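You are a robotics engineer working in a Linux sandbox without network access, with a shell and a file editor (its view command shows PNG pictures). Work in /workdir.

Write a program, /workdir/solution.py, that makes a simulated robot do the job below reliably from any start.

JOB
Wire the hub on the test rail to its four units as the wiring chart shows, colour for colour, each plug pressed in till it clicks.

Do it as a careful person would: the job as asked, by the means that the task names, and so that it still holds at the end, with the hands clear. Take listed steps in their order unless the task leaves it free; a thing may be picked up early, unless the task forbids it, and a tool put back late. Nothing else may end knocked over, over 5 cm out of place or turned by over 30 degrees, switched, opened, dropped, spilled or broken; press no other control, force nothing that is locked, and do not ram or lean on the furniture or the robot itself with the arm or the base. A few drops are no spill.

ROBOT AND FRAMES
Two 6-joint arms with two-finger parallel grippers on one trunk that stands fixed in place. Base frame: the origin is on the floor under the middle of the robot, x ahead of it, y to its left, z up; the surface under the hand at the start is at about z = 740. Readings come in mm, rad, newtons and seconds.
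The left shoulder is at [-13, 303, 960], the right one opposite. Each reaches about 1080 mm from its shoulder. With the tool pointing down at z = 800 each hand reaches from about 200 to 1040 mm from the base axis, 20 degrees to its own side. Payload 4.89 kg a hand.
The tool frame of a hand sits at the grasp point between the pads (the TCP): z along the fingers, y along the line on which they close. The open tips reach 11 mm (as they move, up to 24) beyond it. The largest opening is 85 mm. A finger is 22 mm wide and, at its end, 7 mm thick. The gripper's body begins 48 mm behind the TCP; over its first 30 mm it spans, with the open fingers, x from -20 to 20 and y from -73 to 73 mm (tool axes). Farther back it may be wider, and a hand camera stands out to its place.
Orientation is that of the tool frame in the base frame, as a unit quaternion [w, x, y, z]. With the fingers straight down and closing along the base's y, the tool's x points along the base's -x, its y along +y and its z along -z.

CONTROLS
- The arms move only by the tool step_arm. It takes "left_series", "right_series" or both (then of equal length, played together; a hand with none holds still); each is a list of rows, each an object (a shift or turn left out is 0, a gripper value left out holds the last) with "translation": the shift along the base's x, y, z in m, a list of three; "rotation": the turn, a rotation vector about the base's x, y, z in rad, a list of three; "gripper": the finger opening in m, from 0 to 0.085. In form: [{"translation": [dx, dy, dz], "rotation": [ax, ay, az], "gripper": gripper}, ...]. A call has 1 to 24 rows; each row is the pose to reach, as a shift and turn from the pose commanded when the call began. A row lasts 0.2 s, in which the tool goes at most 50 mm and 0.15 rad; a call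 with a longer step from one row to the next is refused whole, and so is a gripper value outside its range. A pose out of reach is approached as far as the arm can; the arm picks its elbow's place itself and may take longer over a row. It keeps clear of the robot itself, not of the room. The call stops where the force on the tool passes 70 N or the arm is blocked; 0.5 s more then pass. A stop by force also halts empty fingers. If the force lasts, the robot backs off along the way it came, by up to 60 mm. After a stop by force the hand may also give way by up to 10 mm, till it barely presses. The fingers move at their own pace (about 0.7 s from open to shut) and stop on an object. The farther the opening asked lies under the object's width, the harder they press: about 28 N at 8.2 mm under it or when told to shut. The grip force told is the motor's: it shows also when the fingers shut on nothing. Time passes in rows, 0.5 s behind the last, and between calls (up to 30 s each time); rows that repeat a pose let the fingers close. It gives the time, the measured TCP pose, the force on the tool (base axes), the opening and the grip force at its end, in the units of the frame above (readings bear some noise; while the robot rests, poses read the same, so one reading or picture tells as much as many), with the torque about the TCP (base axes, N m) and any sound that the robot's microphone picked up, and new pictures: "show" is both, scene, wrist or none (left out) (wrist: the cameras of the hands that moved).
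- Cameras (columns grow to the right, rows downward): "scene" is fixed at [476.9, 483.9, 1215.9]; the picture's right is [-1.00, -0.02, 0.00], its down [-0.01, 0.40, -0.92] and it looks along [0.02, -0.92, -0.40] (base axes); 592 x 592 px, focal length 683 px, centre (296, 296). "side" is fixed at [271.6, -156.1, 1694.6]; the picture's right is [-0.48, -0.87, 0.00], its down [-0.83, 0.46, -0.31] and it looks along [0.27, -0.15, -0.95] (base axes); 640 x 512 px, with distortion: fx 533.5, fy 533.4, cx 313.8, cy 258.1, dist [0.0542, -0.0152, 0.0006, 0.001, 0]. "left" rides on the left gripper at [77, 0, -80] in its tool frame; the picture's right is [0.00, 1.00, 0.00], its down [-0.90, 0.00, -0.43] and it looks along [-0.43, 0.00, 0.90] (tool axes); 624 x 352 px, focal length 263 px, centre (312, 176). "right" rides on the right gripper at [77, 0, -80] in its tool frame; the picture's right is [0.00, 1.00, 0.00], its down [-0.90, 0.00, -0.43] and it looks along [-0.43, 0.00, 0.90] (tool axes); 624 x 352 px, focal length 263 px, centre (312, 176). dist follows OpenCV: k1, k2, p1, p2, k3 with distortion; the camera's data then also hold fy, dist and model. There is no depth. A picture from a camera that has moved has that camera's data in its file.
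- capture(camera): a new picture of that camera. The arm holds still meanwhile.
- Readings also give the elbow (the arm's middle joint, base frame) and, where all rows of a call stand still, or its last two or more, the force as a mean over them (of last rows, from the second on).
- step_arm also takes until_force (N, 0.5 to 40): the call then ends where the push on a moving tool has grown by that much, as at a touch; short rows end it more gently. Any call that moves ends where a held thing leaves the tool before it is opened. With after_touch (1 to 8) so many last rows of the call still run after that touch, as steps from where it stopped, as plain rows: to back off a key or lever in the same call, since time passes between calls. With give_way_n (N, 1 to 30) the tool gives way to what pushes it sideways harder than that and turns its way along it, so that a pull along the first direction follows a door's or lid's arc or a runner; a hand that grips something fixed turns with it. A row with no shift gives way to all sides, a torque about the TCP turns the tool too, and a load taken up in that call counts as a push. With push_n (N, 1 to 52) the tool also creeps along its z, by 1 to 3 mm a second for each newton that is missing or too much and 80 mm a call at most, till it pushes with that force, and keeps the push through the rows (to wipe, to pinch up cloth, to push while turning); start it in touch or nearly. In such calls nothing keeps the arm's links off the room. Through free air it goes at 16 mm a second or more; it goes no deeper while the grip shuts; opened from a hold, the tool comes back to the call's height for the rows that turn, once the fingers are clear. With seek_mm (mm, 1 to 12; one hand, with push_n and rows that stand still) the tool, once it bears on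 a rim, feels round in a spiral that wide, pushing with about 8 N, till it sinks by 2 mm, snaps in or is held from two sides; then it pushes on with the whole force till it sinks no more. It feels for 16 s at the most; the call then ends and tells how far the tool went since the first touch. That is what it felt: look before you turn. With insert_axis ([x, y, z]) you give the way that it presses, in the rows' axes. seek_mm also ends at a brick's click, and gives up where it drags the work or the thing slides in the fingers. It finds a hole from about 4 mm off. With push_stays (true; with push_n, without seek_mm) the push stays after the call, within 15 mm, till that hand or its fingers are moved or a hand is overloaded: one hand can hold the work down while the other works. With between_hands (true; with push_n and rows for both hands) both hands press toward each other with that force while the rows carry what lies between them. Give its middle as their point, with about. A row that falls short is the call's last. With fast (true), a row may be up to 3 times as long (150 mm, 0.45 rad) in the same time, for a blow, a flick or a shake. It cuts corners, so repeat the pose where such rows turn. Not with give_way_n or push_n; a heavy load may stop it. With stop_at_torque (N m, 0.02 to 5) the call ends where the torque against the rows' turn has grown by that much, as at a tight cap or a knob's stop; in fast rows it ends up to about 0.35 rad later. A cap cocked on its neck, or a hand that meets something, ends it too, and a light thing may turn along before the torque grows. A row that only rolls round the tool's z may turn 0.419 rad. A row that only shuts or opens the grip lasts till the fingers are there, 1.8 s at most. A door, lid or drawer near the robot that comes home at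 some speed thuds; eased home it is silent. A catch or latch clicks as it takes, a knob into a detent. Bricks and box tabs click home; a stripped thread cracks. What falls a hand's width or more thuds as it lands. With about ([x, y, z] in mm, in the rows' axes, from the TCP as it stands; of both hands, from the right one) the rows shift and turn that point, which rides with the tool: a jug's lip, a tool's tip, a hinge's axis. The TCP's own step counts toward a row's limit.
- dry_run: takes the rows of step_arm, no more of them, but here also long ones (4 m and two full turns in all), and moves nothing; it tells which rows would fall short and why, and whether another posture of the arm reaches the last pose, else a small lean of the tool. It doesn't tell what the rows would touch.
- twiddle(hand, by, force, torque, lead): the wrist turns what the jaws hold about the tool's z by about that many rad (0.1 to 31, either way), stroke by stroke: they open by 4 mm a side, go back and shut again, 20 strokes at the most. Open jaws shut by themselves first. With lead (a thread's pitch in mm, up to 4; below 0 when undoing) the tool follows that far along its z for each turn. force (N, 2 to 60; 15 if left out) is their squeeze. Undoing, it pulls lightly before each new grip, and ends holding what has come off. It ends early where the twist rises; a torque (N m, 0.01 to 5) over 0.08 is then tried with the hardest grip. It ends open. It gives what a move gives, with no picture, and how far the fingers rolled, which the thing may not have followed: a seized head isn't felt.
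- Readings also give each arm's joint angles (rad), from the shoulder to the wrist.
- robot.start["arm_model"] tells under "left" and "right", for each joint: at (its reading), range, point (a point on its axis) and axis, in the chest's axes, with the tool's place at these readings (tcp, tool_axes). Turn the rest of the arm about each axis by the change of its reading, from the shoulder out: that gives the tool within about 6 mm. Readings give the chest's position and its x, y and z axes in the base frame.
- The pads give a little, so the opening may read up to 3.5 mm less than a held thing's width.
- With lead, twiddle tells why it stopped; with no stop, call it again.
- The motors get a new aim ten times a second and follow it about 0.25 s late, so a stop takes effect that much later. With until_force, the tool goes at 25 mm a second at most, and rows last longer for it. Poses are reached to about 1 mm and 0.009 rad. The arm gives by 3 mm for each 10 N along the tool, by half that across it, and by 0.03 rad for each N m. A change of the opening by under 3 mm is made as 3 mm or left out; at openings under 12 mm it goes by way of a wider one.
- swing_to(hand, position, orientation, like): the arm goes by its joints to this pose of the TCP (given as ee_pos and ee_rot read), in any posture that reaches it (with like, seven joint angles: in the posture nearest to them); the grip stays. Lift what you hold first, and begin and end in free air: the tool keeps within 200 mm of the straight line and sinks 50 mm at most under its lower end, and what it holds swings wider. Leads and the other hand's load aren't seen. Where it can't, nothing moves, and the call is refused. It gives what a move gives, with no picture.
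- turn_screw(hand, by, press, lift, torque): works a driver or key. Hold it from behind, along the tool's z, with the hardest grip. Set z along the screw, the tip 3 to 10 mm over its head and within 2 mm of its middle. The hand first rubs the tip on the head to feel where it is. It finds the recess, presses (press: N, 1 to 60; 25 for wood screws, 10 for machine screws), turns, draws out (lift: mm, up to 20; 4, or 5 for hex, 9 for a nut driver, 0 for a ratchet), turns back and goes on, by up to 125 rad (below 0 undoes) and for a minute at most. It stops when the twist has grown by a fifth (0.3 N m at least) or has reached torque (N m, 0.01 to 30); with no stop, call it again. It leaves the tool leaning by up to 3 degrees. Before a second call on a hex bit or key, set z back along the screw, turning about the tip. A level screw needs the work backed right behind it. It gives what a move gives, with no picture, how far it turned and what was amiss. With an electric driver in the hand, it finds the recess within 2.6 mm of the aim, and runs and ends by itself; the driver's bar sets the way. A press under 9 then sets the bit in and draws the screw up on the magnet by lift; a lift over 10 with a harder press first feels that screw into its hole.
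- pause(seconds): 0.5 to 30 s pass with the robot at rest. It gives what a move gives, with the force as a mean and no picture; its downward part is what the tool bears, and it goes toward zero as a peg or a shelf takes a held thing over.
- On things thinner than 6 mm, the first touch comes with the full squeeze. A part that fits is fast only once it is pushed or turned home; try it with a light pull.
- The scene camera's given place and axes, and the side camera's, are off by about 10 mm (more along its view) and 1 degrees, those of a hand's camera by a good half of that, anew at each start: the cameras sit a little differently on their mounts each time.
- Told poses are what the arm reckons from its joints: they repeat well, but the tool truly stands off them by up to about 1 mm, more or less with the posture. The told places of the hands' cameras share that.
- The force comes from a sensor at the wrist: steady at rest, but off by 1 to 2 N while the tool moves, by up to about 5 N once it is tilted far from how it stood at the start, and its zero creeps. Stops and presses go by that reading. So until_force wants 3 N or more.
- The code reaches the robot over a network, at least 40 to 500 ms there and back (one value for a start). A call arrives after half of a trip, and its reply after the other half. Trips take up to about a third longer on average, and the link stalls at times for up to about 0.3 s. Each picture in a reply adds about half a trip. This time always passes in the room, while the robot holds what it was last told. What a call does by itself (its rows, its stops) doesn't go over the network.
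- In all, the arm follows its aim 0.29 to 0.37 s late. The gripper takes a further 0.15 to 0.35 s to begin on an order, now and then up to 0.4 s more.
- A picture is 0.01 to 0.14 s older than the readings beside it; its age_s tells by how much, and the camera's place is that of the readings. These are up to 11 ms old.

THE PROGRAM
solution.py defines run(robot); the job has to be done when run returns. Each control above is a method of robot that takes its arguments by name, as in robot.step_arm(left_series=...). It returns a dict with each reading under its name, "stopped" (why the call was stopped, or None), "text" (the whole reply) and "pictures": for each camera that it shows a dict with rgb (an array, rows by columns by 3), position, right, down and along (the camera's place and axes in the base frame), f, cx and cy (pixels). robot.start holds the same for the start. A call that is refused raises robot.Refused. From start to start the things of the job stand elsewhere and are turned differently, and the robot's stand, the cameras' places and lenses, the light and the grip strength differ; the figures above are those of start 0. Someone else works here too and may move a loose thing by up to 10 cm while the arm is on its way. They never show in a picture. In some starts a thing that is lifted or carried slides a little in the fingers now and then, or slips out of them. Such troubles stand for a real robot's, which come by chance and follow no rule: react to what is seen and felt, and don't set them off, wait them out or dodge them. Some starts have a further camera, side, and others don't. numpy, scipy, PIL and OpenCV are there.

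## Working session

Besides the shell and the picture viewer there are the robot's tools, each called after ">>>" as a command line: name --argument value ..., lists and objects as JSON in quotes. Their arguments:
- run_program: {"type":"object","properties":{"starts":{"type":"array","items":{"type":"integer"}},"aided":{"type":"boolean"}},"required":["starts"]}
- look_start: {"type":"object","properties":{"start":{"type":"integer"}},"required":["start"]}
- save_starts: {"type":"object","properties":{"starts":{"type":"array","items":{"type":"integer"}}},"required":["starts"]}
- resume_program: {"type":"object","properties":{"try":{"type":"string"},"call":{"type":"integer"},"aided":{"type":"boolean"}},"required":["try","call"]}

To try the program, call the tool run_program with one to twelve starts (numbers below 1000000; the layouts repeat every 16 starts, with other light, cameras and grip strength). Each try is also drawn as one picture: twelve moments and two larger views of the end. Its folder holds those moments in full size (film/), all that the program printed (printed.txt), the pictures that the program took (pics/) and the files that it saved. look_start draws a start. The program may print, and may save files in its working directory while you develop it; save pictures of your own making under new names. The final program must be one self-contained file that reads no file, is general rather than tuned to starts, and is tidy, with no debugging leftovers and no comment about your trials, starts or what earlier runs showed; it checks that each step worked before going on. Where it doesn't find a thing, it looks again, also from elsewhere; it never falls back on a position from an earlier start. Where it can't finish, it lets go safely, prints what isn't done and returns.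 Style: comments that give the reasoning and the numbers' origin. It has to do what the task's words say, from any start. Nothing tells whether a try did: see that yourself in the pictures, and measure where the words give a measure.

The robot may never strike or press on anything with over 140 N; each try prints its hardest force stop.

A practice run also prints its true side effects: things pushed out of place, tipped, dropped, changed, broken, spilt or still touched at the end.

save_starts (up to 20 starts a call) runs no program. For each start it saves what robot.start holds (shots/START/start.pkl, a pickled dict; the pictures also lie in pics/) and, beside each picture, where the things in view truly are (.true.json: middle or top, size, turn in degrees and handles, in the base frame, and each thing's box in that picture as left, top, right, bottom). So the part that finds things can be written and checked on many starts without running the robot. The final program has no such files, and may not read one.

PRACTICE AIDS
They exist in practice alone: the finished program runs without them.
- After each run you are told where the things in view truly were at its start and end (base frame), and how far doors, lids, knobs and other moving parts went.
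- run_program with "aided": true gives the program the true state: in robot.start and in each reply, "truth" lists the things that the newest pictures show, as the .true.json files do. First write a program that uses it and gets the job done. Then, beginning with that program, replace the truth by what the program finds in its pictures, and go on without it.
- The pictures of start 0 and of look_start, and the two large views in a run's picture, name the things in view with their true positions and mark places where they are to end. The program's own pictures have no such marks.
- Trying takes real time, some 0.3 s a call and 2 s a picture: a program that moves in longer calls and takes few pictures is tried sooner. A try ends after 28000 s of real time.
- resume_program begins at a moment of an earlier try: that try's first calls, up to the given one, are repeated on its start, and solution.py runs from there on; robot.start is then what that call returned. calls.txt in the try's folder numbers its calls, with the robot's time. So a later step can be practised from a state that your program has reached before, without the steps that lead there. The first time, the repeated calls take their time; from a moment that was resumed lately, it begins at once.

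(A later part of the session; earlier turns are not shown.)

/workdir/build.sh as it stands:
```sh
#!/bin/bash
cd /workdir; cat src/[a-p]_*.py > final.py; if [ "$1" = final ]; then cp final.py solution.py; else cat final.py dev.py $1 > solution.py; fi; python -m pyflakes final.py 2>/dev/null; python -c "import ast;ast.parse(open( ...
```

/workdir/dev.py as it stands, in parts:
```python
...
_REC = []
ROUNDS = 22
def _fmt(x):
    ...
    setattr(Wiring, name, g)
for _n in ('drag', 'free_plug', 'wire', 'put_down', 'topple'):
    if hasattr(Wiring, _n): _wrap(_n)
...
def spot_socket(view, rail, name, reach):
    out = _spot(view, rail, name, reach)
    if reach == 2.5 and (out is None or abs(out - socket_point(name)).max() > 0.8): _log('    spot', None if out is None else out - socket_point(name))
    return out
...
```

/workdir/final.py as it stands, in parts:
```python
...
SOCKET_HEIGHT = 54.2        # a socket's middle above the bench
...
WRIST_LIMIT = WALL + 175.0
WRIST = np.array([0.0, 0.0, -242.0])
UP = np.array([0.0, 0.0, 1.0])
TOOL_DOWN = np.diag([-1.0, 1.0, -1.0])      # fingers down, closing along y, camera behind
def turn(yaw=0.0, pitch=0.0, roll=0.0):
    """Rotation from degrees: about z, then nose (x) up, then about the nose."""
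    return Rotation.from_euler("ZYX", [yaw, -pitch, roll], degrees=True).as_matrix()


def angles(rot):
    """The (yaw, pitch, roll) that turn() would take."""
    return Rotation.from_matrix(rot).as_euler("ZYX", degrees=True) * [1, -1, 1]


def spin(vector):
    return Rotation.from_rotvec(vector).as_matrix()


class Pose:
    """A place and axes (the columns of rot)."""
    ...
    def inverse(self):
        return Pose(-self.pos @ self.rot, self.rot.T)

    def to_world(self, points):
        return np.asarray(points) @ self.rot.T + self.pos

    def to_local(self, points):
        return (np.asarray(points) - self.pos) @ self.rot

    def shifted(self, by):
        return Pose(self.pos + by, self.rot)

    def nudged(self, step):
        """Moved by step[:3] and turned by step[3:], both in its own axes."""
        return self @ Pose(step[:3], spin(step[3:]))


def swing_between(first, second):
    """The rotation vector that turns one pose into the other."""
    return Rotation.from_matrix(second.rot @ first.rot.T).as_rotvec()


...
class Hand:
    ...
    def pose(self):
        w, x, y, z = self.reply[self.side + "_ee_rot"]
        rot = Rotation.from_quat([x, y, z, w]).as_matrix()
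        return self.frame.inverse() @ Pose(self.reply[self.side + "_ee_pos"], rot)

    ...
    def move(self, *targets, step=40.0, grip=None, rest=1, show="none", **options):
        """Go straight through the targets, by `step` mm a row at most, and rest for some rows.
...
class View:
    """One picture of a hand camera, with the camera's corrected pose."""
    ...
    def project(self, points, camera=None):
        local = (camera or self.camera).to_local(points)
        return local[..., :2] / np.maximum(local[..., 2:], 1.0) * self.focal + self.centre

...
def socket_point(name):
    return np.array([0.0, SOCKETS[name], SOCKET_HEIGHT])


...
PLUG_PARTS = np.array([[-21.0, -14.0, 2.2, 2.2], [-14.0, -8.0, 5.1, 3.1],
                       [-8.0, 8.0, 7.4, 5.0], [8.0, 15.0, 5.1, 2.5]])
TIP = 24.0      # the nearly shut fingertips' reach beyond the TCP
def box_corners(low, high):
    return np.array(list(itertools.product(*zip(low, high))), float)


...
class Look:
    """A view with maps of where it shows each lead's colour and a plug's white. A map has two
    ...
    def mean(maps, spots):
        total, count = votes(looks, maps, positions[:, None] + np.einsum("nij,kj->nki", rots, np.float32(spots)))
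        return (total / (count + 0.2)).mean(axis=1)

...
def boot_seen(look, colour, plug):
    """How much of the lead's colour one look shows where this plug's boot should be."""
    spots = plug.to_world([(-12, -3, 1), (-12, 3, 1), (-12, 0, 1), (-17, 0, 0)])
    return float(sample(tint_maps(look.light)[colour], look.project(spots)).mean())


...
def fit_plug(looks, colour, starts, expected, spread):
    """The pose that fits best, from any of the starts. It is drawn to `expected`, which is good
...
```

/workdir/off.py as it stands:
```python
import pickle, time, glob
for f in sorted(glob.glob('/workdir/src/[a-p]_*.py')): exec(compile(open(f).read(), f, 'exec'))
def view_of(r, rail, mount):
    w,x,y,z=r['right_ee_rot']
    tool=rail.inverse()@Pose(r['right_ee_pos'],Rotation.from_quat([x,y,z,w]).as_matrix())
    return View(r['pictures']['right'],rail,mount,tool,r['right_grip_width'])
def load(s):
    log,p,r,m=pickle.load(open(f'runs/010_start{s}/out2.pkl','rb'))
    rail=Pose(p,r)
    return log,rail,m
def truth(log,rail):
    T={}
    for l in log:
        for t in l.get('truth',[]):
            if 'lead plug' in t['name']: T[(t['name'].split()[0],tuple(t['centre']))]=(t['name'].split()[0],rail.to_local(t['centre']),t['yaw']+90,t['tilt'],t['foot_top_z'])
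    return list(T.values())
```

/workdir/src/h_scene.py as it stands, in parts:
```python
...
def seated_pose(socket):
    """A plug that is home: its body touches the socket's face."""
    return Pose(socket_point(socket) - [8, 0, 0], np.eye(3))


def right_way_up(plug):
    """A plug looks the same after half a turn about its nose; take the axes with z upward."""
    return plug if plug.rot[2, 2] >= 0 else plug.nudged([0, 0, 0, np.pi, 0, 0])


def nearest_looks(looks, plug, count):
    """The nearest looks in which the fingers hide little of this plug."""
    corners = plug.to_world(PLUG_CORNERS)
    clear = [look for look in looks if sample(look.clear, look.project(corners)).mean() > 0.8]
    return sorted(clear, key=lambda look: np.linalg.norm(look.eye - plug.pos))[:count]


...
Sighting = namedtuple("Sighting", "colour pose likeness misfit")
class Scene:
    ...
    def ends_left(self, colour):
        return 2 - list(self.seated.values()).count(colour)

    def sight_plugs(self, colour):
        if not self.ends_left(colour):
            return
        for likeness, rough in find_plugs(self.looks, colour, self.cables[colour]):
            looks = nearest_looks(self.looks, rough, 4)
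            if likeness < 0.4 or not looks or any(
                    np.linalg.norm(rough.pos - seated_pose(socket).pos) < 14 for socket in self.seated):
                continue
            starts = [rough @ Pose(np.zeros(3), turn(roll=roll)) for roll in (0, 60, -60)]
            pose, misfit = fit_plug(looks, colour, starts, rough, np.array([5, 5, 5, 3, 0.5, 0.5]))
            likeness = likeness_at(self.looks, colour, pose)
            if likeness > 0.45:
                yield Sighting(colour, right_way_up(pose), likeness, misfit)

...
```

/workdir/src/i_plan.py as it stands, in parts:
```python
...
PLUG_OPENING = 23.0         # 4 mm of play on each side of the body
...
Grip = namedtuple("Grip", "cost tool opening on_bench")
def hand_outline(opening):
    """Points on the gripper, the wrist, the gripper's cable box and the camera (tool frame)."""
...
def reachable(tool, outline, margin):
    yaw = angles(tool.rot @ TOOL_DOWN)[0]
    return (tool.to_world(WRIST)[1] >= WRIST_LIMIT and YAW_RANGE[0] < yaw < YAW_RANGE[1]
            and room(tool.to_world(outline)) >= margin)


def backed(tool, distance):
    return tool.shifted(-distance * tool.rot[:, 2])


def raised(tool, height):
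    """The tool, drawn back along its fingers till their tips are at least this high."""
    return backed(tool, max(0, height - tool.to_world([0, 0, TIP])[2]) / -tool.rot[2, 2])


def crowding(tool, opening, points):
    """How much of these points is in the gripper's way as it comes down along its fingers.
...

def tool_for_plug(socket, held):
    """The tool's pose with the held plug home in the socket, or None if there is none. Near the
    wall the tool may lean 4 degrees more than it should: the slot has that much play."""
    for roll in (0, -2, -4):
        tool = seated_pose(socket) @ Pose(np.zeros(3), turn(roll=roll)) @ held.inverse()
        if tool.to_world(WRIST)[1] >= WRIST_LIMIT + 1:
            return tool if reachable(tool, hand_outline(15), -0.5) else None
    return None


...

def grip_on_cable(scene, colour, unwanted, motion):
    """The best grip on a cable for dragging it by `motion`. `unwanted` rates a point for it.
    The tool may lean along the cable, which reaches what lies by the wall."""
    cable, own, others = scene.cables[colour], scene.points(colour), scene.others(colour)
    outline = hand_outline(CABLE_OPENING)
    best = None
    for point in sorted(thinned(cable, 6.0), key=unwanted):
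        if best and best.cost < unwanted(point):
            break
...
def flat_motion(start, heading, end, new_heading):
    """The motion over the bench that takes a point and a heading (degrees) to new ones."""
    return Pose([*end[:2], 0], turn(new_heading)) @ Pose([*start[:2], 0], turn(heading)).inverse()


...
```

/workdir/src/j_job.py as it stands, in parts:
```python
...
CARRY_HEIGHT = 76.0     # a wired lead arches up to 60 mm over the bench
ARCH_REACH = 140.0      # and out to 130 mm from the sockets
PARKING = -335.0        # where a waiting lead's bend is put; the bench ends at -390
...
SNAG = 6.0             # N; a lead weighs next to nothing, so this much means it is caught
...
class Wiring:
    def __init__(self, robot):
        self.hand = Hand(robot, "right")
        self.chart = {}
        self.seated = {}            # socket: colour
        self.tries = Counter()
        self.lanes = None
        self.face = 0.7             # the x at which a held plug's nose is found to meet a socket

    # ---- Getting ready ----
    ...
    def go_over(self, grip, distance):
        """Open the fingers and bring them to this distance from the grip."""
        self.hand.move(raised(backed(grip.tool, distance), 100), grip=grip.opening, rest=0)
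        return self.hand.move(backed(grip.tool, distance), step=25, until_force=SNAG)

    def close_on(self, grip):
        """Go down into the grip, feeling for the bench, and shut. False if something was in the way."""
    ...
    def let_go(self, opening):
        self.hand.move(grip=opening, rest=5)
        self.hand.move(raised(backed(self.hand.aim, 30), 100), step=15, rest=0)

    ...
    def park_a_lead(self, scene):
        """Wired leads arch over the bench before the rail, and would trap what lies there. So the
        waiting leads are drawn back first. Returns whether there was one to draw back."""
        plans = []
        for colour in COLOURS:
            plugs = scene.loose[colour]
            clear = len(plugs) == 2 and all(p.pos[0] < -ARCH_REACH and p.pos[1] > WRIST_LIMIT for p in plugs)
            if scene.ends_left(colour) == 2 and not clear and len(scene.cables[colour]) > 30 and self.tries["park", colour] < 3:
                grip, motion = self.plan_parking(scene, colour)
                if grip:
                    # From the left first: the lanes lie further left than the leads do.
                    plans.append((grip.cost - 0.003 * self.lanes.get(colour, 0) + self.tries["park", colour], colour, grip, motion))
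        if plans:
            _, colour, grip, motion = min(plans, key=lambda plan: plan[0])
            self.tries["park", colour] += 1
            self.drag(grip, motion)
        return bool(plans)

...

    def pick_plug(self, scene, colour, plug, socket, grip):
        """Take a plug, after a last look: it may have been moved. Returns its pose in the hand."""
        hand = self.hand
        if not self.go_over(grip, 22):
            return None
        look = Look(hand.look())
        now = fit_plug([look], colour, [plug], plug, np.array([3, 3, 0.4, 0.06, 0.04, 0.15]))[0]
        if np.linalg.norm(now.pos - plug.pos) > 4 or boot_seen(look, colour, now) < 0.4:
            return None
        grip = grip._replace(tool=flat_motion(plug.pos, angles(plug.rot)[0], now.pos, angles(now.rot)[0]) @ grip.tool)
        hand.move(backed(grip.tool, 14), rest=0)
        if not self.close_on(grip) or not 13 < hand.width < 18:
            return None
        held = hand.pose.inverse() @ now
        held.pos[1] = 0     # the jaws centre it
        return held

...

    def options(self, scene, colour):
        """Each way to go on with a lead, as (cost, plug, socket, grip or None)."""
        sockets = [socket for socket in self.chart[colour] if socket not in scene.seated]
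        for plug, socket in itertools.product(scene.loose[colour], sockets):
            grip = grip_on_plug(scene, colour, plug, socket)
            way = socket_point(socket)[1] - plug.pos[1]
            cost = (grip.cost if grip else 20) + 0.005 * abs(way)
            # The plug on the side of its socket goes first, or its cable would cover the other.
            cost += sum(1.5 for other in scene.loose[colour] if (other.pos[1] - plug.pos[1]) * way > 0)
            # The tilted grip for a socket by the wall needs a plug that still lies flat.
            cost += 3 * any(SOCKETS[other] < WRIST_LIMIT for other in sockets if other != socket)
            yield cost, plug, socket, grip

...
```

```bash
cd /workdir && cat >> off.py <<'E'
def recs(run):
    out=[]
    for n,p,fr,mount,tool,w,tr in pickle.load(open(f'/workdir/runs/{run}/rec.pkl','rb')):
        out.append((n,p,Pose(*fr),mount,Pose(*tool),w,tr))
    return out
def view_rec(r):
    p=dict(r[1]); p['rgb']=cv2.imdecode(p['rgb'],1)
    return View(p,r[2],r[3],r[4],r[5])
def overlay(v,plug,scale=8,half=42):
    c=v.project(plug.to_world([2,0,0])).astype(int); x0,y0=c-half
    im=cv2.resize(np.uint8(v.rgb[y0:y0+2*half,x0:x0+2*half]),None,fx=scale,fy=scale,interpolation=cv2.INTER_CUBIC)
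    for a,b,y,z in PLUG_PARTS[1:]:
        P=((v.project(plug.to_world(box_corners((a,-y,-z),(b,y,z))))-[x0,y0]+0.5)*scale).astype(int)
        for i,j in [(1,3),(3,7),(7,5),(5,1),(0,1),(2,3),(0,2)]: cv2.line(im,tuple(P[i].tolist()),tuple(P[j].tolist()),(255,0,255),1)
    return im[...,::-1]
E
cat > t11.py <<'E'
from off import *
R=recs('018_start0'); ims=[]
for r in R:
    if 14<r[5]<17:
        t=max((t for t in r[6] if 'lead plug' in t['name']),key=lambda t:-np.linalg.norm(r[2].to_local(t['centre'])-r[4].pos))
        c=r[2].to_local(t['centre'])
        print(r[0],t['name'][0],r[4].to_local(c).round(1),t['yaw'],t['tilt'],t['foot_top_z'],end=' ; ')
        if r[0] in (136,202,368):
            v=view_rec(r); ims.append(overlay(v,Pose(c,np.eye(3)),6)[:,:]); 
cv2.imwrite('v/a.png',np.hstack(ims))
E
python t11.py | sed 's/\.0\b//g; s/  */ /g' | cut -c1-1500
```

```text
136 r [-6.5 -0.6 20.3] -90 91 [790, 801] ; 169 r [-7.2 -0.2 20.1] -90 90 [789, 799] ; 202 y [-6.1 -0.4 19.1] -90 91 [789, 800] ; 216 y [-6.3 0.1 20. ] -91 88 [789, 801] ; 230 y [-6.2 0.3 19.4] -91 89 [790, 802] ; 241 y [-6.4 0.1 20.2] -91 89 [790, 801] ; 255 y [-5.6 0.4 20.1] -91 89 [790, 801] ; 266 y [-6.1 -0.3 19.8] -91 89 [789, 801] ; 303 g [-6.9 0.4 20.5] -90 90 [789, 799] ; 336 g [-6.9 -0.5 19.7] -90 91 [788, 799] ; 368 b [-6.4 0.7 22.9] -90 90 [789, 800] ; 421 y [-6.9 0.6 17.3] -90 90 [788, 799] ; 434 y [-6.7 -0.1 17.5] -92 89 [789, 800] ; 448 y [-6.6 -0.3 16.6] -91 89 [790, 801] ; 459 y [-7.4 -0.2 17.1] -90 88 [790, 802] ; 471 y [-7.1 -0.3 17.2] -90 89 [791, 802] ; 483 y [-7.1 -0.2 16.9] -90 88 [791, 803] ; 519 y [-7. -0.3 18.9] -89 90 [789, 800] ; 532 y [-7.2 -0. 18.9] -91 90 [789, 800] ; 546 y [-6.4 -0.6 19.7] -91 89 [789, 801] ; 557 y [-6.9 -0.5 19.5] -91 90 [789, 801] ; 571 y [-7. -0.3 19.3] -91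 89 [789, 801] ; 585 y [-6.5 0.4 19.6] -91 89 [789, 801] ; 622 b [-6.8 0.5 22.6] -90 91 [788, 799] ; 633 b [-7.1 0.1 22.6] -90 91 [788, 799] ; 646 b [-6.3 -0.4 22.3] -90 94 [787, 801] ; 670 y [-7.4 -0.5 19.7] -90 91 [789, 800] ; 703 y [-7.6 -0.5 20.4] -90 92 [788, 799] ; 735 b [-7.6 0.7 22.9] -89 90 [789, 800] ; 790 b [-6.8 0.3 22.8] -90 90 [789, 800] ; 823 b [-6.8 -0.3 20.4] -89 92 [789, 800] ; 834 b [-6.4 0.1 19.5] -90 89 [790, 801] ; 
```

View /workdir/v/a.png

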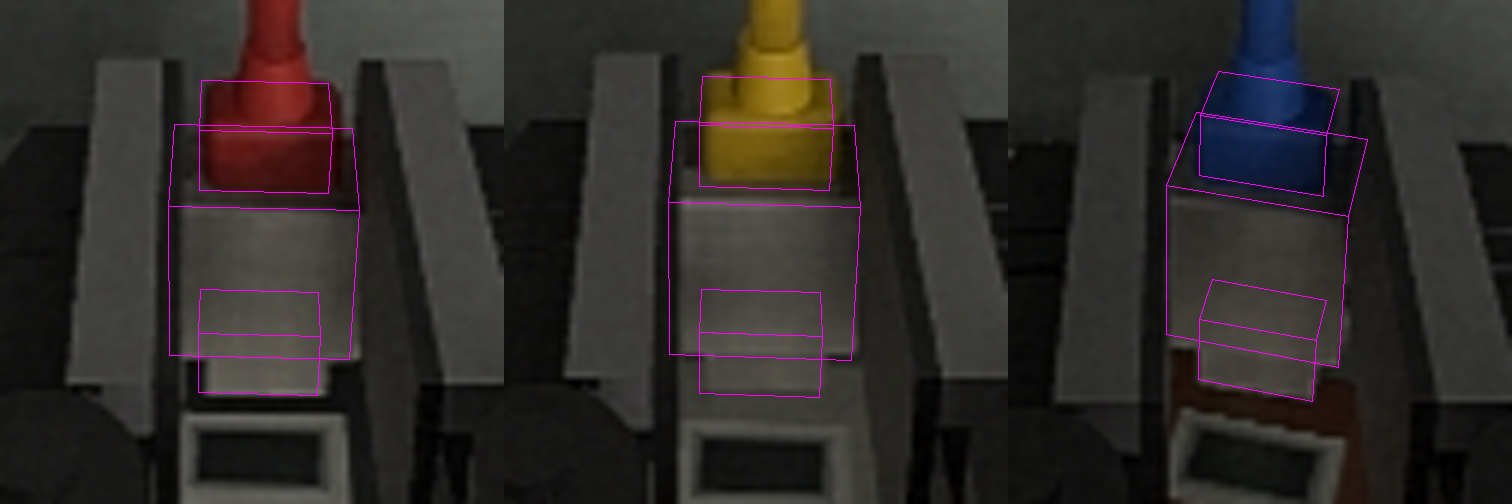

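```bash
cd /workdir && python - <<'E'
s=open('src/j_job.py').read()
a=s.index('    def pick_plug('); b=s.index('    def options(')
s=s[:a]+'''    def pick_plug(self, colour, plug, grip):
        """Take a plug, after a last look: it may have been moved. Returns its pose in the hand."""
        hand = self.hand
        if not self.go_over(grip, 22):
            return None
        look = Look(hand.look())
        now = settled(fit_plug([look], colour, [plug], plug, np.array([3, 3, 0.1, 0.02, 0.02, 0.15]))[0])
        if np.linalg.norm(now.pos - plug.pos) > 4 or boot_seen(look, colour, now) < 0.4:
            return None
        grip = grip._replace(tool=flat_motion(plug.pos, angles(plug.rot)[0], now.pos, angles(now.rot)[0]) @ grip.tool)
        hand.move(backed(grip.tool, 14), rest=0)
        if not self.close_on(grip) or not 13 < hand.width < 18:
            return None
        return between_pads(hand.pose.inverse() @ now)

    def see_held(self, look, colour, held):
        """The plug's pose in the hand as this look shows it; None if it isn't plainly there."""
        before = expected = look.view.tool @ held
        for _ in range(3):
            starts = [expected] + [expected.nudged([x, 0, 0, 0, pitch, 0]) for x in (-3, 3) for pitch in (-0.3, 0.3)]
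            plug = fit_plug([look], colour, starts, expected, np.array([3, 1, 1, 0.1, 0.3, 0.1]))[0]
            if np.linalg.norm(plug.pos - expected.pos) < 2.5:
                break
            expected = plug
        if boot_seen(look, colour, plug) < 0.4 or np.linalg.norm(plug.pos - expected.pos) > 2.5:
            return None
        # One picture tells the distance poorly (to 0.9 mm, and 1.5 mm too far as the pads cover
        # the body's edges). So the known distance is kept, the more the less the plug has moved.
        sight = plug.to_world([12, 0, 0]) - look.eye
        sight /= np.linalg.norm(sight)
        back = before.pos - plug.pos
        moved = np.linalg.norm(np.cross(back, sight) @ look.view.tool.rot[:, 1])
        trust = 0.9 ** 2 / (0.9 ** 2 + 0.3 ** 2 + (1.5 * moved) ** 2)
        plug = plug.shifted(sight * (trust * (back @ sight) - (1 - trust) * 1.5))
        return between_pads(look.view.tool.inverse() @ plug, square=abs(held.rot[1, 2]) < 0.01)

    def carry(self, socket, held, first_end):
        """Bring the held plug over the wired leads and down before its socket."""
        hand = self.hand
        front = tool_for_plug(socket, held)
        if front is None:
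            return False
        front = front.shifted([-STAND_OFF, 0, 0])
        over = front.shifted((CARRY_HEIGHT - SOCKET_HEIGHT) * UP)
        x, _, z = (hand.aim @ held).pos
        if x > -20 and z > 40:      # it hangs in a socket
            hand.move(hand.aim.shifted([-12, 0, 0]), step=2)
        start = hand.aim.shifted(max(0, CARRY_HEIGHT - z) * UP)
        if first_end:
            # Sideways first, so that the other end is dragged along outside the arches.
            way = Pose([min(start.pos[0], -70), *over.pos[1:]], over.rot)
        else:
            # The lead is too short for a detour. The hand has turned before it nears the units.
            way = Pose(over.pos + (start.pos - over.pos) * 0.25, over.rot)
            way.pos[0] = min(way.pos[0], -60)
        return hand.move(start, way, over, front, step=10, until_force=SNAG)

    def line_up(self, colour, socket, held):
        """Set the nose before the socket, by looks that show both. Returns the plug's pose in the
        hand and the tool's pose at which it would be home, or None twice."""
        hand = self.hand
        for _ in range(3):
            look = Look(hand.look())
            held = self.see_held(look, colour, held)
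            home = held and tool_for_plug(socket, held)
            if not home:
                return None, None
            mouth = spot_socket(look.view, Pose(np.zeros(3), np.eye(3)), socket, 2.5)
            if mouth is not None:
                # This sighting is about as good as the rail's calibration: take their mean.
                home = home.shifted((mouth - socket_point(socket)) / 2)
            front = home.shifted([-STAND_OFF, 0, 0])
            near = np.linalg.norm(front.pos - hand.aim.pos) < 2.5 and np.linalg.norm(swing_between(hand.aim, front)) < 0.06
            if near:
                break
            if not hand.move(front, step=3, until_force=SNAG):
                return None, None
        return held, home

    def press_home(self, home):
        """Push the nose in, in steps of up to 5 N (the arm gives), till the latch clicks.

        The slot takes it with a force that rises to 15 N over 4.5 mm, while the rim doesn't yield.
        Each step also gives way to the sideways force, so the slot's bevel centres the nose."""
        hand = self.hand
        hand.move(home.shifted([-10.5, 0, 0]), step=3, rest=3)
        zero, touch, force = hand.force, None, np.zeros(3)
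        # At 3 mm beyond home the plug has slid in the fingers, and they are about to meet the unit.
        while hand.pose.pos[0] < home.pos[0] + 3 and not hand.clicked:
            hand.move(hand.aim.shifted([1.5, *(0.2 * force[1:] * (touch is not None))]), rest=3)
            force = hand.force - zero
            if touch is None and -force[0] > 2:
                touch = hand.pose.pos[0]
            if -force[0] > 11.5 and -force[0] > min(26, 11.5 + 5 * max(0, hand.pose.pos[0] - touch - 0.7)):
                break
        clicked = hand.clicked
        hand.move(hand.aim.shifted([hand.pose.pos[0] - hand.aim.pos[0], 0, 0]), step=1.5, rest=2)
        return clicked

    def insert(self, colour, socket, held):
        """Try for the slot, which takes the nose from 1 mm off, at the aim and then round it."""
        hand = self.hand
        for side, up in [(0, 0), (0, -1), (0, 1), (-1, 0), (1, 0), (0, 0)]:
            held, home = self.line_up(colour, socket, held)
            if not home:
                return False
            if self.press_home(home.shifted([0, side, up])):
                return True
            hand.move(hand.aim.shifted([home.pos[0] - STAND_OFF - hand.aim.pos[0], 0, 0]), step=2)
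        return False

    def put_back(self, grip):
        """Lay the held plug down where it was taken (the place is free), for a fresh grip."""
        hand = self.hand
        spot = grip.tool.shifted([min(0, -50 - grip.tool.pos[0]), 0, 0])
        if hand.move(raised(hand.aim, CARRY_HEIGHT), raised(spot, CARRY_HEIGHT), step=10, until_force=SNAG):
            if hand.move(raised(spot, 15), step=10, until_force=5):
                hand.move(spot.shifted(UP), step=1.5, until_force=4)

    def wire(self, scene, colour, plug, socket, grip):
        held = self.pick_plug(colour, plug, grip)
        if held:
            if self.carry(socket, held, scene.ends_left(colour) == 2) and self.insert(colour, socket, held):
                self.seated[socket] = colour
            elif self.hand.width > 8:
                self.put_back(grip)
        self.let_go(PLUG_OPENING)

'''+s[b:]
s=s.replace("        self.face = 0.7             # the x at which a held plug's nose is found to meet a socket\n","")
s=s.replace("ARCH_REACH = 140.0 ","STAND_OFF = 19.0        # from home; the nose is then 12 mm before the socket, and both show\nARCH_REACH = 140.0 ")
s=s.replace("clear = len(plugs) == 2 and all(p.pos[0] < -ARCH_REACH and p.pos[1] > WRIST_LIMIT for p in plugs)","clear = len(plugs) == 2 and all(p.pos[0] < -ARCH_REACH for p in plugs) and any(p.pos[1] > WRIST_LIMIT + 10 for p in plugs)")
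open('src/j_job.py','w').write(s)

s=open('src/h_scene.py').read()
s=s.replace('''def nearest_looks(''','''def settled(plug):
    """A plug that is seen to lie nearly flat on the bench does so exactly."""
    yaw, pitch, roll = angles(plug.rot)
    flat = plug.pos[2] < 6 and abs(pitch) < 5 and abs(roll) < 7
    return Pose([*plug.pos[:2], 5.0], turn(yaw)) if flat else plug


def nearest_looks(''')
s=s.replace("yield Sighting(colour, right_way_up(pose), likeness, misfit)","yield Sighting(colour, settled(right_way_up(pose)), likeness, misfit)")
open('src/h_scene.py','w').write(s)

s=open('src/i_plan.py').read()
a=s.index('def tool_for_plug('); b=s.index('def grip_on_cable(')
s=s[:a]+'''def between_pads(held, square=None):
    """A plug's pose in the hand, as the pads allow it: along them and centred. A small tilt of
    the grip is pressed square, while a large one stays."""
    nose, up = held.rot[:, 0] * [1, 0, 1], held.rot[:, 2]
    nose /= np.linalg.norm(nose)
    roll = 0 if (abs(up[1]) < 0.17 if square is None else square) else -np.arcsin(up[1])
    rot = np.transpose([nose, [0, 1, 0], np.cross(nose, [0, 1, 0])]) @ spin([roll, 0, 0])
    # A tilted grip bears on the body's upper edge and mid side: 2 mm above the plug's middle.
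    return Pose([held.pos[0], 2 * np.sin(roll), held.pos[2]], rot)


def tool_for_plug(socket, held):
    """The tool's pose with the held plug home in the socket, or None if there is none. Near the
    wall the tool may lean a little more than it should: the slot has about 3 degrees of play."""
    for roll in np.arange(0, -3.6, -0.5):
        tool = seated_pose(socket) @ Pose(np.zeros(3), turn(roll=roll)) @ held.inverse()
        if tool.to_world(WRIST)[1] >= WRIST_LIMIT:
            return tool if reachable(tool, hand_outline(15), -0.5) else None
    return None


def grip_on_plug(scene, colour, plug, socket):
    """The best grip across a plug's body that also gets it into the socket (if one is given).

    The pads end 3.5 mm short of the body's front, to stay off the socket's face. Tilted by 15.5
    degrees about the nose, one pad takes the body's upper edge and the other's tip its side. The
    plug then turns by some 4 degrees till friction holds it, and the 11 that are left keep the
    wrist off the wall while the plug is level."""
    own = scene.points(colour)
    x, y, z = plug.to_local(own).T
    between_jaws = ((x > -17) & (x < 16) & (np.hypot(y, z) < 9.5)) | ((x > -45) & (x <= -17) & (abs(y) < 7.5))
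    points = np.concatenate([own[~between_jaws], scene.others(colour)])
    outline = hand_outline(PLUG_OPENING)
    grips = []
    for lean, tilt in itertools.product((2, 12, 22), (0, -6, 6, -15.5)):
        down = turn(roll=tilt) @ -UP
        rot = turn(roll=tilt) @ turn(pitch=lean) @ TOOL_DOWN
        tips = np.array([4.5 - 11 * np.cos(np.radians(lean)), 0, 0])
        tool = plug @ Pose(tips - TIP * rot[:, 2], rot)
        # From the plug's axis the tips go down to the bench, or as deep as suits the grip.
        sinks, deepest = -(plug.rot @ down)[2], 8 if tilt > -10 else 0.5
        if sinks < 0.6:
            continue
        to_bench = (tool.to_world(outline)[:, 2].min() - 0.3) / sinks
        depth = min(to_bench, deepest)
        tool = tool.shifted(plug.rot @ down * depth)
        overlap = depth + 5 - 7.4 * abs(np.sin(np.radians(tilt))) + 5 * np.sin(np.radians(lean))
        if overlap < 2 or not (reachable(tool, outline, 2) and reachable(raised(tool, 90), outline, 10)):
            continue
        if socket and not tool_for_plug(socket, between_pads(tool.inverse() @ plug)):
            continue
        cost = crowding(tool, PLUG_OPENING, points) + 0.05 * lean + 0.06 * abs(tilt) + 0.25 * max(0, 7 - overlap)
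        grips.append(Grip(cost, tool, PLUG_OPENING, to_bench < deepest))
    return min(grips, key=lambda grip: grip.cost, default=None)


'''+s[b:]
open('src/i_plan.py','w').write(s)
d=open('dev.py').read()
d=d.replace("'put_down'","'put_back'")
open('dev.py','w').write(d)
E
cat > t12.py <<'E'
from off import *
class S:
    def points(s,c): return np.zeros((0,3))
    def others(s,c): return np.zeros((0,3))
p=Pose([-180,50,5],turn(10))
for so in ('HUB 1','TELEMETRY'):
    g=grip_on_plug(S(),'red',p,so); h=between_pads(g.tool.inverse()@p)
    print(g.cost,g.tool.pos,angles(g.tool.rot@TOOL_DOWN),g.on_bench,h.pos,angles(TOOL_DOWN@h.rot),(g.tool.inverse()@p).pos,angles(TOOL_DOWN@(g.tool.inverse()@p).rot)); t=tool_for_plug(so,h); print(t.pos,t.to_world(WRIST))
E
python t12.py
```

```text
0.1 [-187.21951437   48.72700483   24.66927431] [10.  2.  0.] True [-6.63997347  0.         19.91313659] [ 0. -2.  0.] [-6.63997347  0.         19.91313659] [-1.57978728e-16 -2.00000000e+00  2.73990006e-18]
[-15.33088702  51.          73.86927431] [-23.77656522  51.         315.72185445]
2.140019155613744 [-188.36212763   55.20708663   28.72688481] [ 10.53467842   1.92723294 -15.50899328] True [-6.46711222  0.53447675 24.86323494] [ 0.  -2.  15.5] [-6.46711222e+00  1.42108547e-14  2.48632349e+01] [ 0.  -2.  15.5]
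[ -15.33088702 -198.93499056   78.06971751] [ -23.77656522 -134.3026998   311.12622892]
```

```bash
cd /workdir && grep -n "def put_back\|def between_pads\|def settled\|self.face" src/*.py dev.py; sed -i 's/^ROUNDS = 22/ROUNDS = 18/' dev.py; ./build.sh; cat > lg.sh <<'E'
#!/bin/bash
# compact view of a run's log: lg.sh RUN [all]
if [ -n "$2" ]; then cut -c1-260 runs/$1/log.txt | sed 's/: the force on the tool changed.*//; s/\.0\b//g'; else
grep -v "^   \[\|read_chart\|=carry .* True\|w [23]\.[0-9]* F\|w 1[45]\.[0-9]* F .*\]  $" runs/$1/log.txt | sed 's/: the force on the tool changed.*//; s/\.0\b//g; s/ G(\([0-9.]*\) <[^|]*|\([^>]*\)>)/ G\1|\2/; s/^SURVEY call \([0-9]*\) looks \([0-9]*\) t [0-9.]* cpu [0-9]* seated \([0-9]*\) \(LOST\)\?.*/S\1 L\2 n\3 \4/' | cut -c1-170; fi
E
```

```text
src/h_scene.py:21:def settled(plug):
src/i_plan.py:61:def between_pads(held, square=None):
src/j_job.py:280:    def put_back(self, grip):
```

>>> run_program --starts '[0,19]' --aided true

```text
start 0: the program ran to its end; ended at 856 s after 342 calls; force stops 0; side effects: none; picture: runs/019_start0/film.png
truly, at the start (base frame, mm): red signal lead middle [569.0, -298.0, 743.0]; red lead plug middle [663.0, -274.0, 745.0], turned -90.0 degrees; red lead plug middle [663.0, -322.0, 745.0], turned -90.0 degrees; yellow signal lead middle [551.0, -53.0, 743.0]; yellow lead plug middle [646.0, -34.0, 745.0], turned -93.0 degrees; yellow lead plug middle [644.0, -82.0, 745.0], turned -93.0 degrees; green signal lead middle [533.0, -487.0, 743.0]; green lead plug middle [616.0, -438.0, 745.0], turned -73.0 degrees; green lead plug middle [629.0, -484.0, 745.0], turned -73.0 degrees; blue signal lead middle [564.0, -174.0, 743.0]; blue lead plug middle [661.0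, -174.0, 745.0], turned -105.0 degrees; blue lead plug middle [648.0, -221.0, 745.0], turned -105.0 degrees; tail servo middle [587.0, 78.0, 762.0], turned 0.0 degrees; tail servo middle [587.0, 130.0, 762.0], turned 0.0 degrees; servo arm middle [487.0, 181.0, 759.0], turned -90.0 degrees; thumb nut middle [487.0, 235.0, 764.0], turned -90.0 degrees
truly, at the end (base frame, mm): red signal lead middle [612.0, -158.0, 781.0]; red lead plug middle [679.0, -252.0, 794.0], turned -90.0 degrees; red lead plug middle [679.0, -65.0, 794.0], turned -90.0 degrees; yellow signal lead middle [607.0, -218.0, 780.0]; yellow lead plug middle [679.0, -287.0, 794.0], turned -90.0 degrees; yellow lead plug middle [679.0, -145.0, 794.0], turned -89.0 degrees; green signal lead middle [596.0, -306.0, 782.0]; green lead plug middle [679.0, -219.0, 794.0], turned -90.0 degrees; green lead plug middle [679.0, -395.0, 794.0], turned -91.0 degrees; blue signal lead middle [592.0, -398.0, 782.0]; blue lead plug middle [679.0, -321.0, 794.0], turned -90.0 degrees; blue lead plug middle [679.0, -475.0, 794.0], turned -90.0 degrees; wiring chart middle [845.0, -331.0, 873.0], turned -91.0 degrees; servo arm middle [487.0, 289.0, 759.0], turned -90.0 degrees; thumb nut middle [487.0, 235.0, 764.0], turned -90.0 degrees; clamp bar middle [487.0, 385.0, 746.0], turned -90.0 degrees

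start 19: the program ran to its end; ended at 1417 s after 562 calls; force stops 0; side effects: none; picture: runs/019_start19/film.png
truly, at the start (base frame, mm): red signal lead middle [658.0, -272.0, 743.0]; red lead plug middle [753.0, -289.0, 745.0], turned -114.0 degrees; red lead plug middle [734.0, -333.0, 745.0], turned -114.0 degrees; yellow signal lead middle [537.0, -102.0, 743.0]; yellow lead plug middle [633.0, -108.0, 745.0], turned -108.0 degrees; yellow lead plug middle [619.0, -153.0, 745.0], turned -108.0 degrees; green signal lead middle [621.0, -431.0, 743.0]; green lead plug middle [716.0, -417.0, 745.0], turned -96.0 degrees; green lead plug middle [711.0, -465.0, 745.0], turned -96.0 degrees; blue signal lead middle [672.0, -175.0, 743.0]; blue lead plug middle [752.0, -117.0, 745.0], turned -74.0 degrees; blue lead plug middle [765.0, -163.0, 745.0], turned -74.0 degrees; tail servo middle [687.0, 78.0, 762.0], turned 0.0 degrees; servo arm middle [587.0, 181.0, 759.0], turned -90.0 degrees; tail servo middle [687.0, 130.0, 762.0], turned 0.0 degrees; thumb nut middle [587.0, 235.0, 764.0], turned -90.0 degrees
truly, at the end (base frame, mm): red signal lead middle [713.0, -155.0, 780.0]; red lead plug middle [778.0, -251.0, 794.0], turned -96.0 degrees; red lead plug middle [779.0, -65.0, 794.0], turned -89.0 degrees; yellow signal lead middle [693.0, -213.0, 778.0]; yellow lead plug middle [779.0, -145.0, 794.0], turned -90.0 degrees; yellow lead plug middle [779.0, -286.0, 794.0], turned -90.0 degrees; green signal lead middle [698.0, -307.0, 776.0]; green lead plug middle [779.0, -219.0, 794.0], turned -89.0 degrees; green lead plug middle [779.0, -395.0, 794.0], turned -90.0 degrees; blue signal lead middle [692.0, -399.0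, 780.0]; blue lead plug middle [779.0, -321.0, 794.0], turned -90.0 degrees; blue lead plug middle [778.0, -474.0, 794.0], turned -95.0 degrees; wiring chart middle [961.0, -145.0, 873.0], turned -90.0 degrees; servo arm middle [587.0, 289.0, 759.0], turned -90.0 degrees; thumb nut middle [587.0, 235.0, 764.0], turned -90.0 degrees; clamp bar middle [587.0, 385.0, 746.0], turned -90.0 degrees
```

```bash
cd /workdir; mkdir -p keep && cp final.py keep/final_019.py; grep "=press\|END" runs/019_start0/log.txt | sed 's/\.0\b//g' | cut -c1-150; ./lg.sh 019_start19 | grep -v "pick_plug\|>drag"
```

```text
  =press 109 CLICK -6.6:3 -5.8:4 -5.3:8 -5.2:13 -3.6:11 -3.2:13 0.3:8 yz [-0.3, 0.1] [-0.3, -0.3] w 14.80
  =press 141 CLICK -6.8:2 -6:4 -5.6:8 -5.3:12 -3.7:11 -3:13 0.2:8 yz [-0.4, -0.1] [1.2, -1.3] w 14.80
  =press 173 CLICK -7.2:2 -6.4:6 -6:9 -5.9:12 -3.9:12 -3.4:14 0:9 yz [-0.5, 0.1] [-0.4, 0.1] w 14.80
  =press 204 CLICK -6.6:3 -6:4 -5.8:7 -4.1:10 -3.3:12 -3.1:13 0.4:9 yz [-0, -0.6] [-0.6, -1.9] w 14.80
  =press 235 CLICK -6.7:3 -6:4 -5.8:6 -5.5:13 -3.9:12 -3.4:13 -0:9 yz [0.1, -0.1] [-0.9, -0.2] w 14.80
  =press 266 CLICK -6.1:3 -5.4:6 -5.1:10 -3.7:10 -3.2:12 0.4:8 yz [-0.3, -0.4] [0.1, -0] w 15.20
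  =press 300 CLICK -6.6:3 -6.1:5 -5.5:8 -4.5:10 -3.9:11 -3.2:13 -1.4:14 0.4:13 yz [-0, 0.3] [1.2, 0.5] w 15.60
  =press 332 CLICK -6.5:2 -5.7:5 -5.2:8 -3.5:10 -3.1:12 -2.7:14 0.2:9 yz [-0.2, -0.6] [0.9, -1.1] w 14.80
END real 382.20
    fit_rail_and_mount [<786,-269.2,739.2|0,-0,0> [1.5, 0.5, -6.5] [2.7, 4.5, -5.8] 50 0.08]
S17 L8 n0 
S35 L15 n0 
S53 L22 n0 
S71 L29 n0 
 >wire 71  red <-176.6,13.2,5|-1,-0,0> HUB 2 G0.1|-1,2,0
  =line_up 82 [<-6.8,0,19.9|0,-2,0> <-15.4,17.1,74|0,2,0>]
  =press 92 CLICK -6.4:3 -5.5:5 -5:9 -4.1:9 -3.3:12 -0.2:8 yz [-0.2, -0.3] [-0.4, 0.4] w 14.80
S102 L38 n1 
 >wire 102  red <-112,-97.2,5|-65,-0,0> RECEIVER G0.1|-65,2,0
  =line_up 113 [<-6.6,0,20|0,-1,0> <-14.9,205,74.3|0,1,0>]
  =press 124 CLICK -5.2:5 -4.9:10 -3.6:10 -3.1:12 -2.6:15 0.8:8 yz [-0.5, -0.2] [-0.1, -2] w 14.80
S134 L47 n2 
 >wire 134  green <-181,-112.4,5|-16,-0,0> HUB 1 G0.1|-16,2,0
  =line_up 145 [<-6.9,0,19.7|0,-2,0> <-15.5,51,73.8|0,2,0>]
  =press 156 CLICK -5.7:3 -5.3:6 -5.2:11 -3.5:11 -2.9:13 0.4:7 yz [-0.5, -0.1] [0.2, -1] w 14.80
S166 L56 n3 
 >wire 166  green <-196.4,-93.3,5|-103,-0,0> COMPASS G0.1|-103,2,0
  =line_up 177 [<-6.4,0,20.2|0,-1,0> <-14.8,-124.9,74.2|0,1,0>]
  =press 188 CLICK -6.5:3 -6.1:4 -5.7:8 -5.6:11 -3.8:11 -3.3:14 0:10 yz [-0.3, -0.1] [0.1, 0.1] w 14.80
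S198 L65 n4 
 >wire 198  yellow <-153.6,162.3,5|-18,-0,0> AIRSPEED G0.1|-18,2,-0
  =line_up 209 [<-7.1,0,20.3|0,-2,0> <-15.9,124.8,74.3|0,2,0>]
  =press 220 CLICK -5.7:4 -5.3:9 -3.9:10 -3.2:12 -2.8:13 0.5:8 yz [-0.4, -0.3] [0.2, -1.6] w 14.80
S230 L74 n5 
 >free_plug 230  yellow <-58.7,23.8,6.3|-42,-3,14>
 <free_plug True
S248 L81 n5 
 >wire 248  yellow <-162.7,-2.5,6.5|-49,-2,9> HUB 3 G0.1|-50,0,9
  =line_up 259 [<-6.4,0,20.4|0,0,0> <-14.2,-17,74.7|0,-0,0>]
  =press 270 CLICK -6.4:3 -5.6:5 -5.3:9 -5.2:12 -3.8:11 -3:13 0.2:9 yz [0.3, 0] [-0.5, -0.2] w 15.10
S280 L90 n6 
 >wire 280  blue <-225,80.4,5|-25,-0,0> TELEMETRY G2.8|-25,2,-16
    call 288 t 764.90 <-228.5,88.7,28.3|-24,2,-15> w 16.00 F [-0.4, -0.2, 0.1]  
  =line_up 292 [<-6.5,0.6,24.2|-0,-1,-18> <-15.1,-198,77|0,1,-18>]
  =press 301 miss -6.7:4 -6.2:7 -5.8:9 -5.5:14 -5.4:17 yz [-0.1, 0.2] [-0.8, 2.3] w 15.70
  =line_up 303 [<-6.4,0.6,24|-0,-1,-18> <-15,-198.2,76.8|0,1,-18>]
  =press 313 miss -7:3 -6.3:6 -6.1:9 -5.4:14 -5.4:16 -5.2:21 yz [-0.3, 1.3] [-1.1, 1.9] w 15.70
  =line_up 315 [<-6,0.5,23.9|0,-1,-15> <-14.5,-199.1,77.2|0,1,-15>]
  =press 325 miss -7.7:2 -7:3 -6:6 -5.8:10 -5.6:15 -5.5:19 -5.4:24 yz [-0.1, 0.1] [-0.3, 2.3] w 15.70
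  =line_up 327 [<-5.7,0.5,23.9|0,-2,-14> <-14.4,-199.5,77|0,2,-14>]
  =press 335 miss -6.7:4 -6.4:7 -6.2:9 -5.8:16 yz [0.6, 0.7] [1, 2.5] w 15.70
  =line_up 337 [<-5.7,0.4,23.6|0,-1,-13> <-14.2,-200.2,77.1|0,1,-13>]
  =press 347 miss -7.7:2 -7.3:3 -7.1:7 -6.6:10 -5.9:13 -5.7:18 -5.5:20 yz [-1, 0.9] [-1, 2.1] w 15.70
  =line_up 349 [<-5.6,0.4,23.7|0,-2,-11> <-14.4,-200.7,77.2|0,2,-11>]
  =press 358 miss -7.3:3 -6.4:5 -5.9:11 -5.8:14 -5.7:18 yz [-0.2, 0.7] [-0.9, 3.3] w 15.10
 >put_back 359 G2.8|-25,2,-16
S373 L104 n6 
 >wire 373  blue <-238.6,17.1,5|-31,-0,0> TELEMETRY G2.1|-30,2,-16
    call 381 t 990.70 <-241.4,26.1,28.4|-30,2,-16> w 16.00 F [-0.3, 0.1, 0.8]  
  =line_up 387 [<-6.6,0.6,24.1|0,-1,-19> <-15.1,-197.9,77|0,1,-19>]
  =press 395 miss -6.6:4 -6.1:6 -5.5:9 -5.3:15 yz [0.1, 0.2] [0.1, 2.3] w 15.70
  =line_up 397 [<-6.5,0.6,23.9|-0,-1,-18> <-14.9,-198.1,77|0,1,-18>]
  =press 407 miss -7.8:3 -6.6:4 -6.2:6 -6:9 -5.7:13 -5.5:18 -5.2:24 yz [-0.2, 1.3] [0.2, 3.2] w 15.70
  =line_up 409 [<-5.9,0.6,23.9|-0,-1,-17> <-14.4,-198.6,77|0,1,-17>]
  =press 417 miss -6.9:4 -6.2:6 -5.9:11 -5.8:16 yz [0.1, -0.3] [0.4, 2.1] w 15.70
  =line_up 419 [<-5.8,0.5,23.8|0,-1,-16> <-14.4,-199,76.9|0,1,-16>]
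  =press 427 miss -6.9:5 -6.6:7 -6.2:11 -5.9:16 yz [0.5, 0.5] [0.8, 3] w 15.70
  =line_up 429 [<-5.8,0.5,23.6|0,-0,-15> <-13.9,-199.5,77|0,0,-15>]
  =press 439 miss -8:3 -7:4 -6.8:7 -6.2:12 -5.8:15 -5.8:18 -5.6:22 yz [-1.1, 1.2] [-0.3, 3.4] w 15.70
  =line_up 443 [<-5.4,0.5,23.5|-0,-2,-14> <-14.2,-199.8,76.8|0,2,-14>]
  =press 453 miss -8.3:3 -7:4 -6.2:8 -6.1:12 -5.9:16 -5.9:20 -5.8:22 yz [-0.2, 1.4] [-0.7, 1.9] w 15.70
 >put_back 454 G2.1|-30,2,-16
S468 L120 n6 
 >wire 468  blue <-237.7,16.5,5|-38,-0,0> TELEMETRY G2.1|-37,2,-16
    call 476 t 1214.80 <-239.4,25.2,27.9|-37,2,-15> w 16.00 F [0.6, 0.5, -0.3]  
  =line_up 480 [<-6.2,0.6,23.4|-0,-1,-18> <-14.8,-198.3,76.3|0,1,-18>]
  =press 489 miss -7.2:3 -6.1:7 -5.8:12 -5.8:13 -5.4:18 yz [-0, 1] [-1.4, 2.7] w 16.00
  =line_up 491 [<-5.9,0.6,23.4|-0,-2,-17> <-14.8,-198.6,76.2|1,2,-17>]
  =press 508 CLICK -8.2:3 -6.7:4 -6.4:5 -6.4:10 -6:14 -5.9:19 -5.4:22 -4.9:24 -3.7:25 0.6:23 0.8:19 1.3:23 2.9:24 3.7:23 yz [0.4, 3.7] [0.4, 0.9] w 15.70
S518 L130 n7 
 >wire 518  blue <-223.2,-86,5|108,-0,0> HUB 4 G0.1|108,2,0
  =line_up 529 [<-5.6,0,20.5|0,-1,0> <-13.9,-51,74.7|0,1,0>]
  =press 538 miss -5.7:4 -5.5:7 -5.2:11 -4.9:16 yz [-0.2, -1.1] [-1.1, 1.1] w 15.10
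  =line_up 540 [<-5.6,0,20.5|0,-1,0> <-13.9,-51,74.5|0,1,0>]
  =press 552 CLICK -6.7:2 -5.7:4 -5.5:7 -5.3:12 -4.5:15 -2.8:17 -2.4:19 0.7:13 yz [-0.1, -0] [-0.4, -1.5] w 15.10
S562 L140 n8 
  
END real 629.26
```

```bash
cd /workdir && cat > t11.py <<'E'
from off import *
import sys
run=sys.argv[1]; calls=[int(a) for a in sys.argv[2:]]
R=recs(run); ims=[]
for r in R:
    if r[0] in calls:
        t=max((t for t in r[6] if 'lead plug' in t['name']),key=lambda t:-np.linalg.norm(r[2].to_local(t['centre'])-r[4].pos))
        c=r[2].to_local(t['centre'])
        print(r[0],r[4].to_local(c).round(1),angles(r[4].rot@TOOL_DOWN).round(1),r[5],t['yaw'],t['tilt'],t['foot_top_z'])
        v=view_rec(r); ims.append(np.uint8(np.clip(overlay(v,Pose(c,np.eye(3)),5,38)*1.6,0,255)))
cv2.imwrite('v/a.png',np.hstack(ims))
E
python t11.py 019_start19 292 315 349 480; python - <<'E'
import cv2
a=cv2.imread('/workdir/runs/019_start19/film.png'); print(a.shape)
E
ls runs/019_start19/film
```

```text
292 [-7.2  0.6 23.8] [  0.6   2.1 -15.3] 15.7 -90.0 90 [789.0, 800.0]
315 [-7.1 -0.1 23.9] [  0.4   1.2 -17.7] 15.7 -90.0 90 [790.0, 801.0]
349 [-7.6  0.4 23.6] [  0.1   1.1 -12.5] 15.1 -90.0 89 [791.0, 802.0]
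480 [-8.  -0.1 22.7] [  0.5   2.  -15.3] 16.0 -90.0 90 [790.0, 800.0]
(1000, 1280, 3)
00_0s.png
01_39s.png
02_100s.png
03_144s.png
04_203s.png
05_347s.png
06_484s.png
07_745s.png
08_871s.png
09_1020s.png
10_1255s.png
11_1417s.png
```

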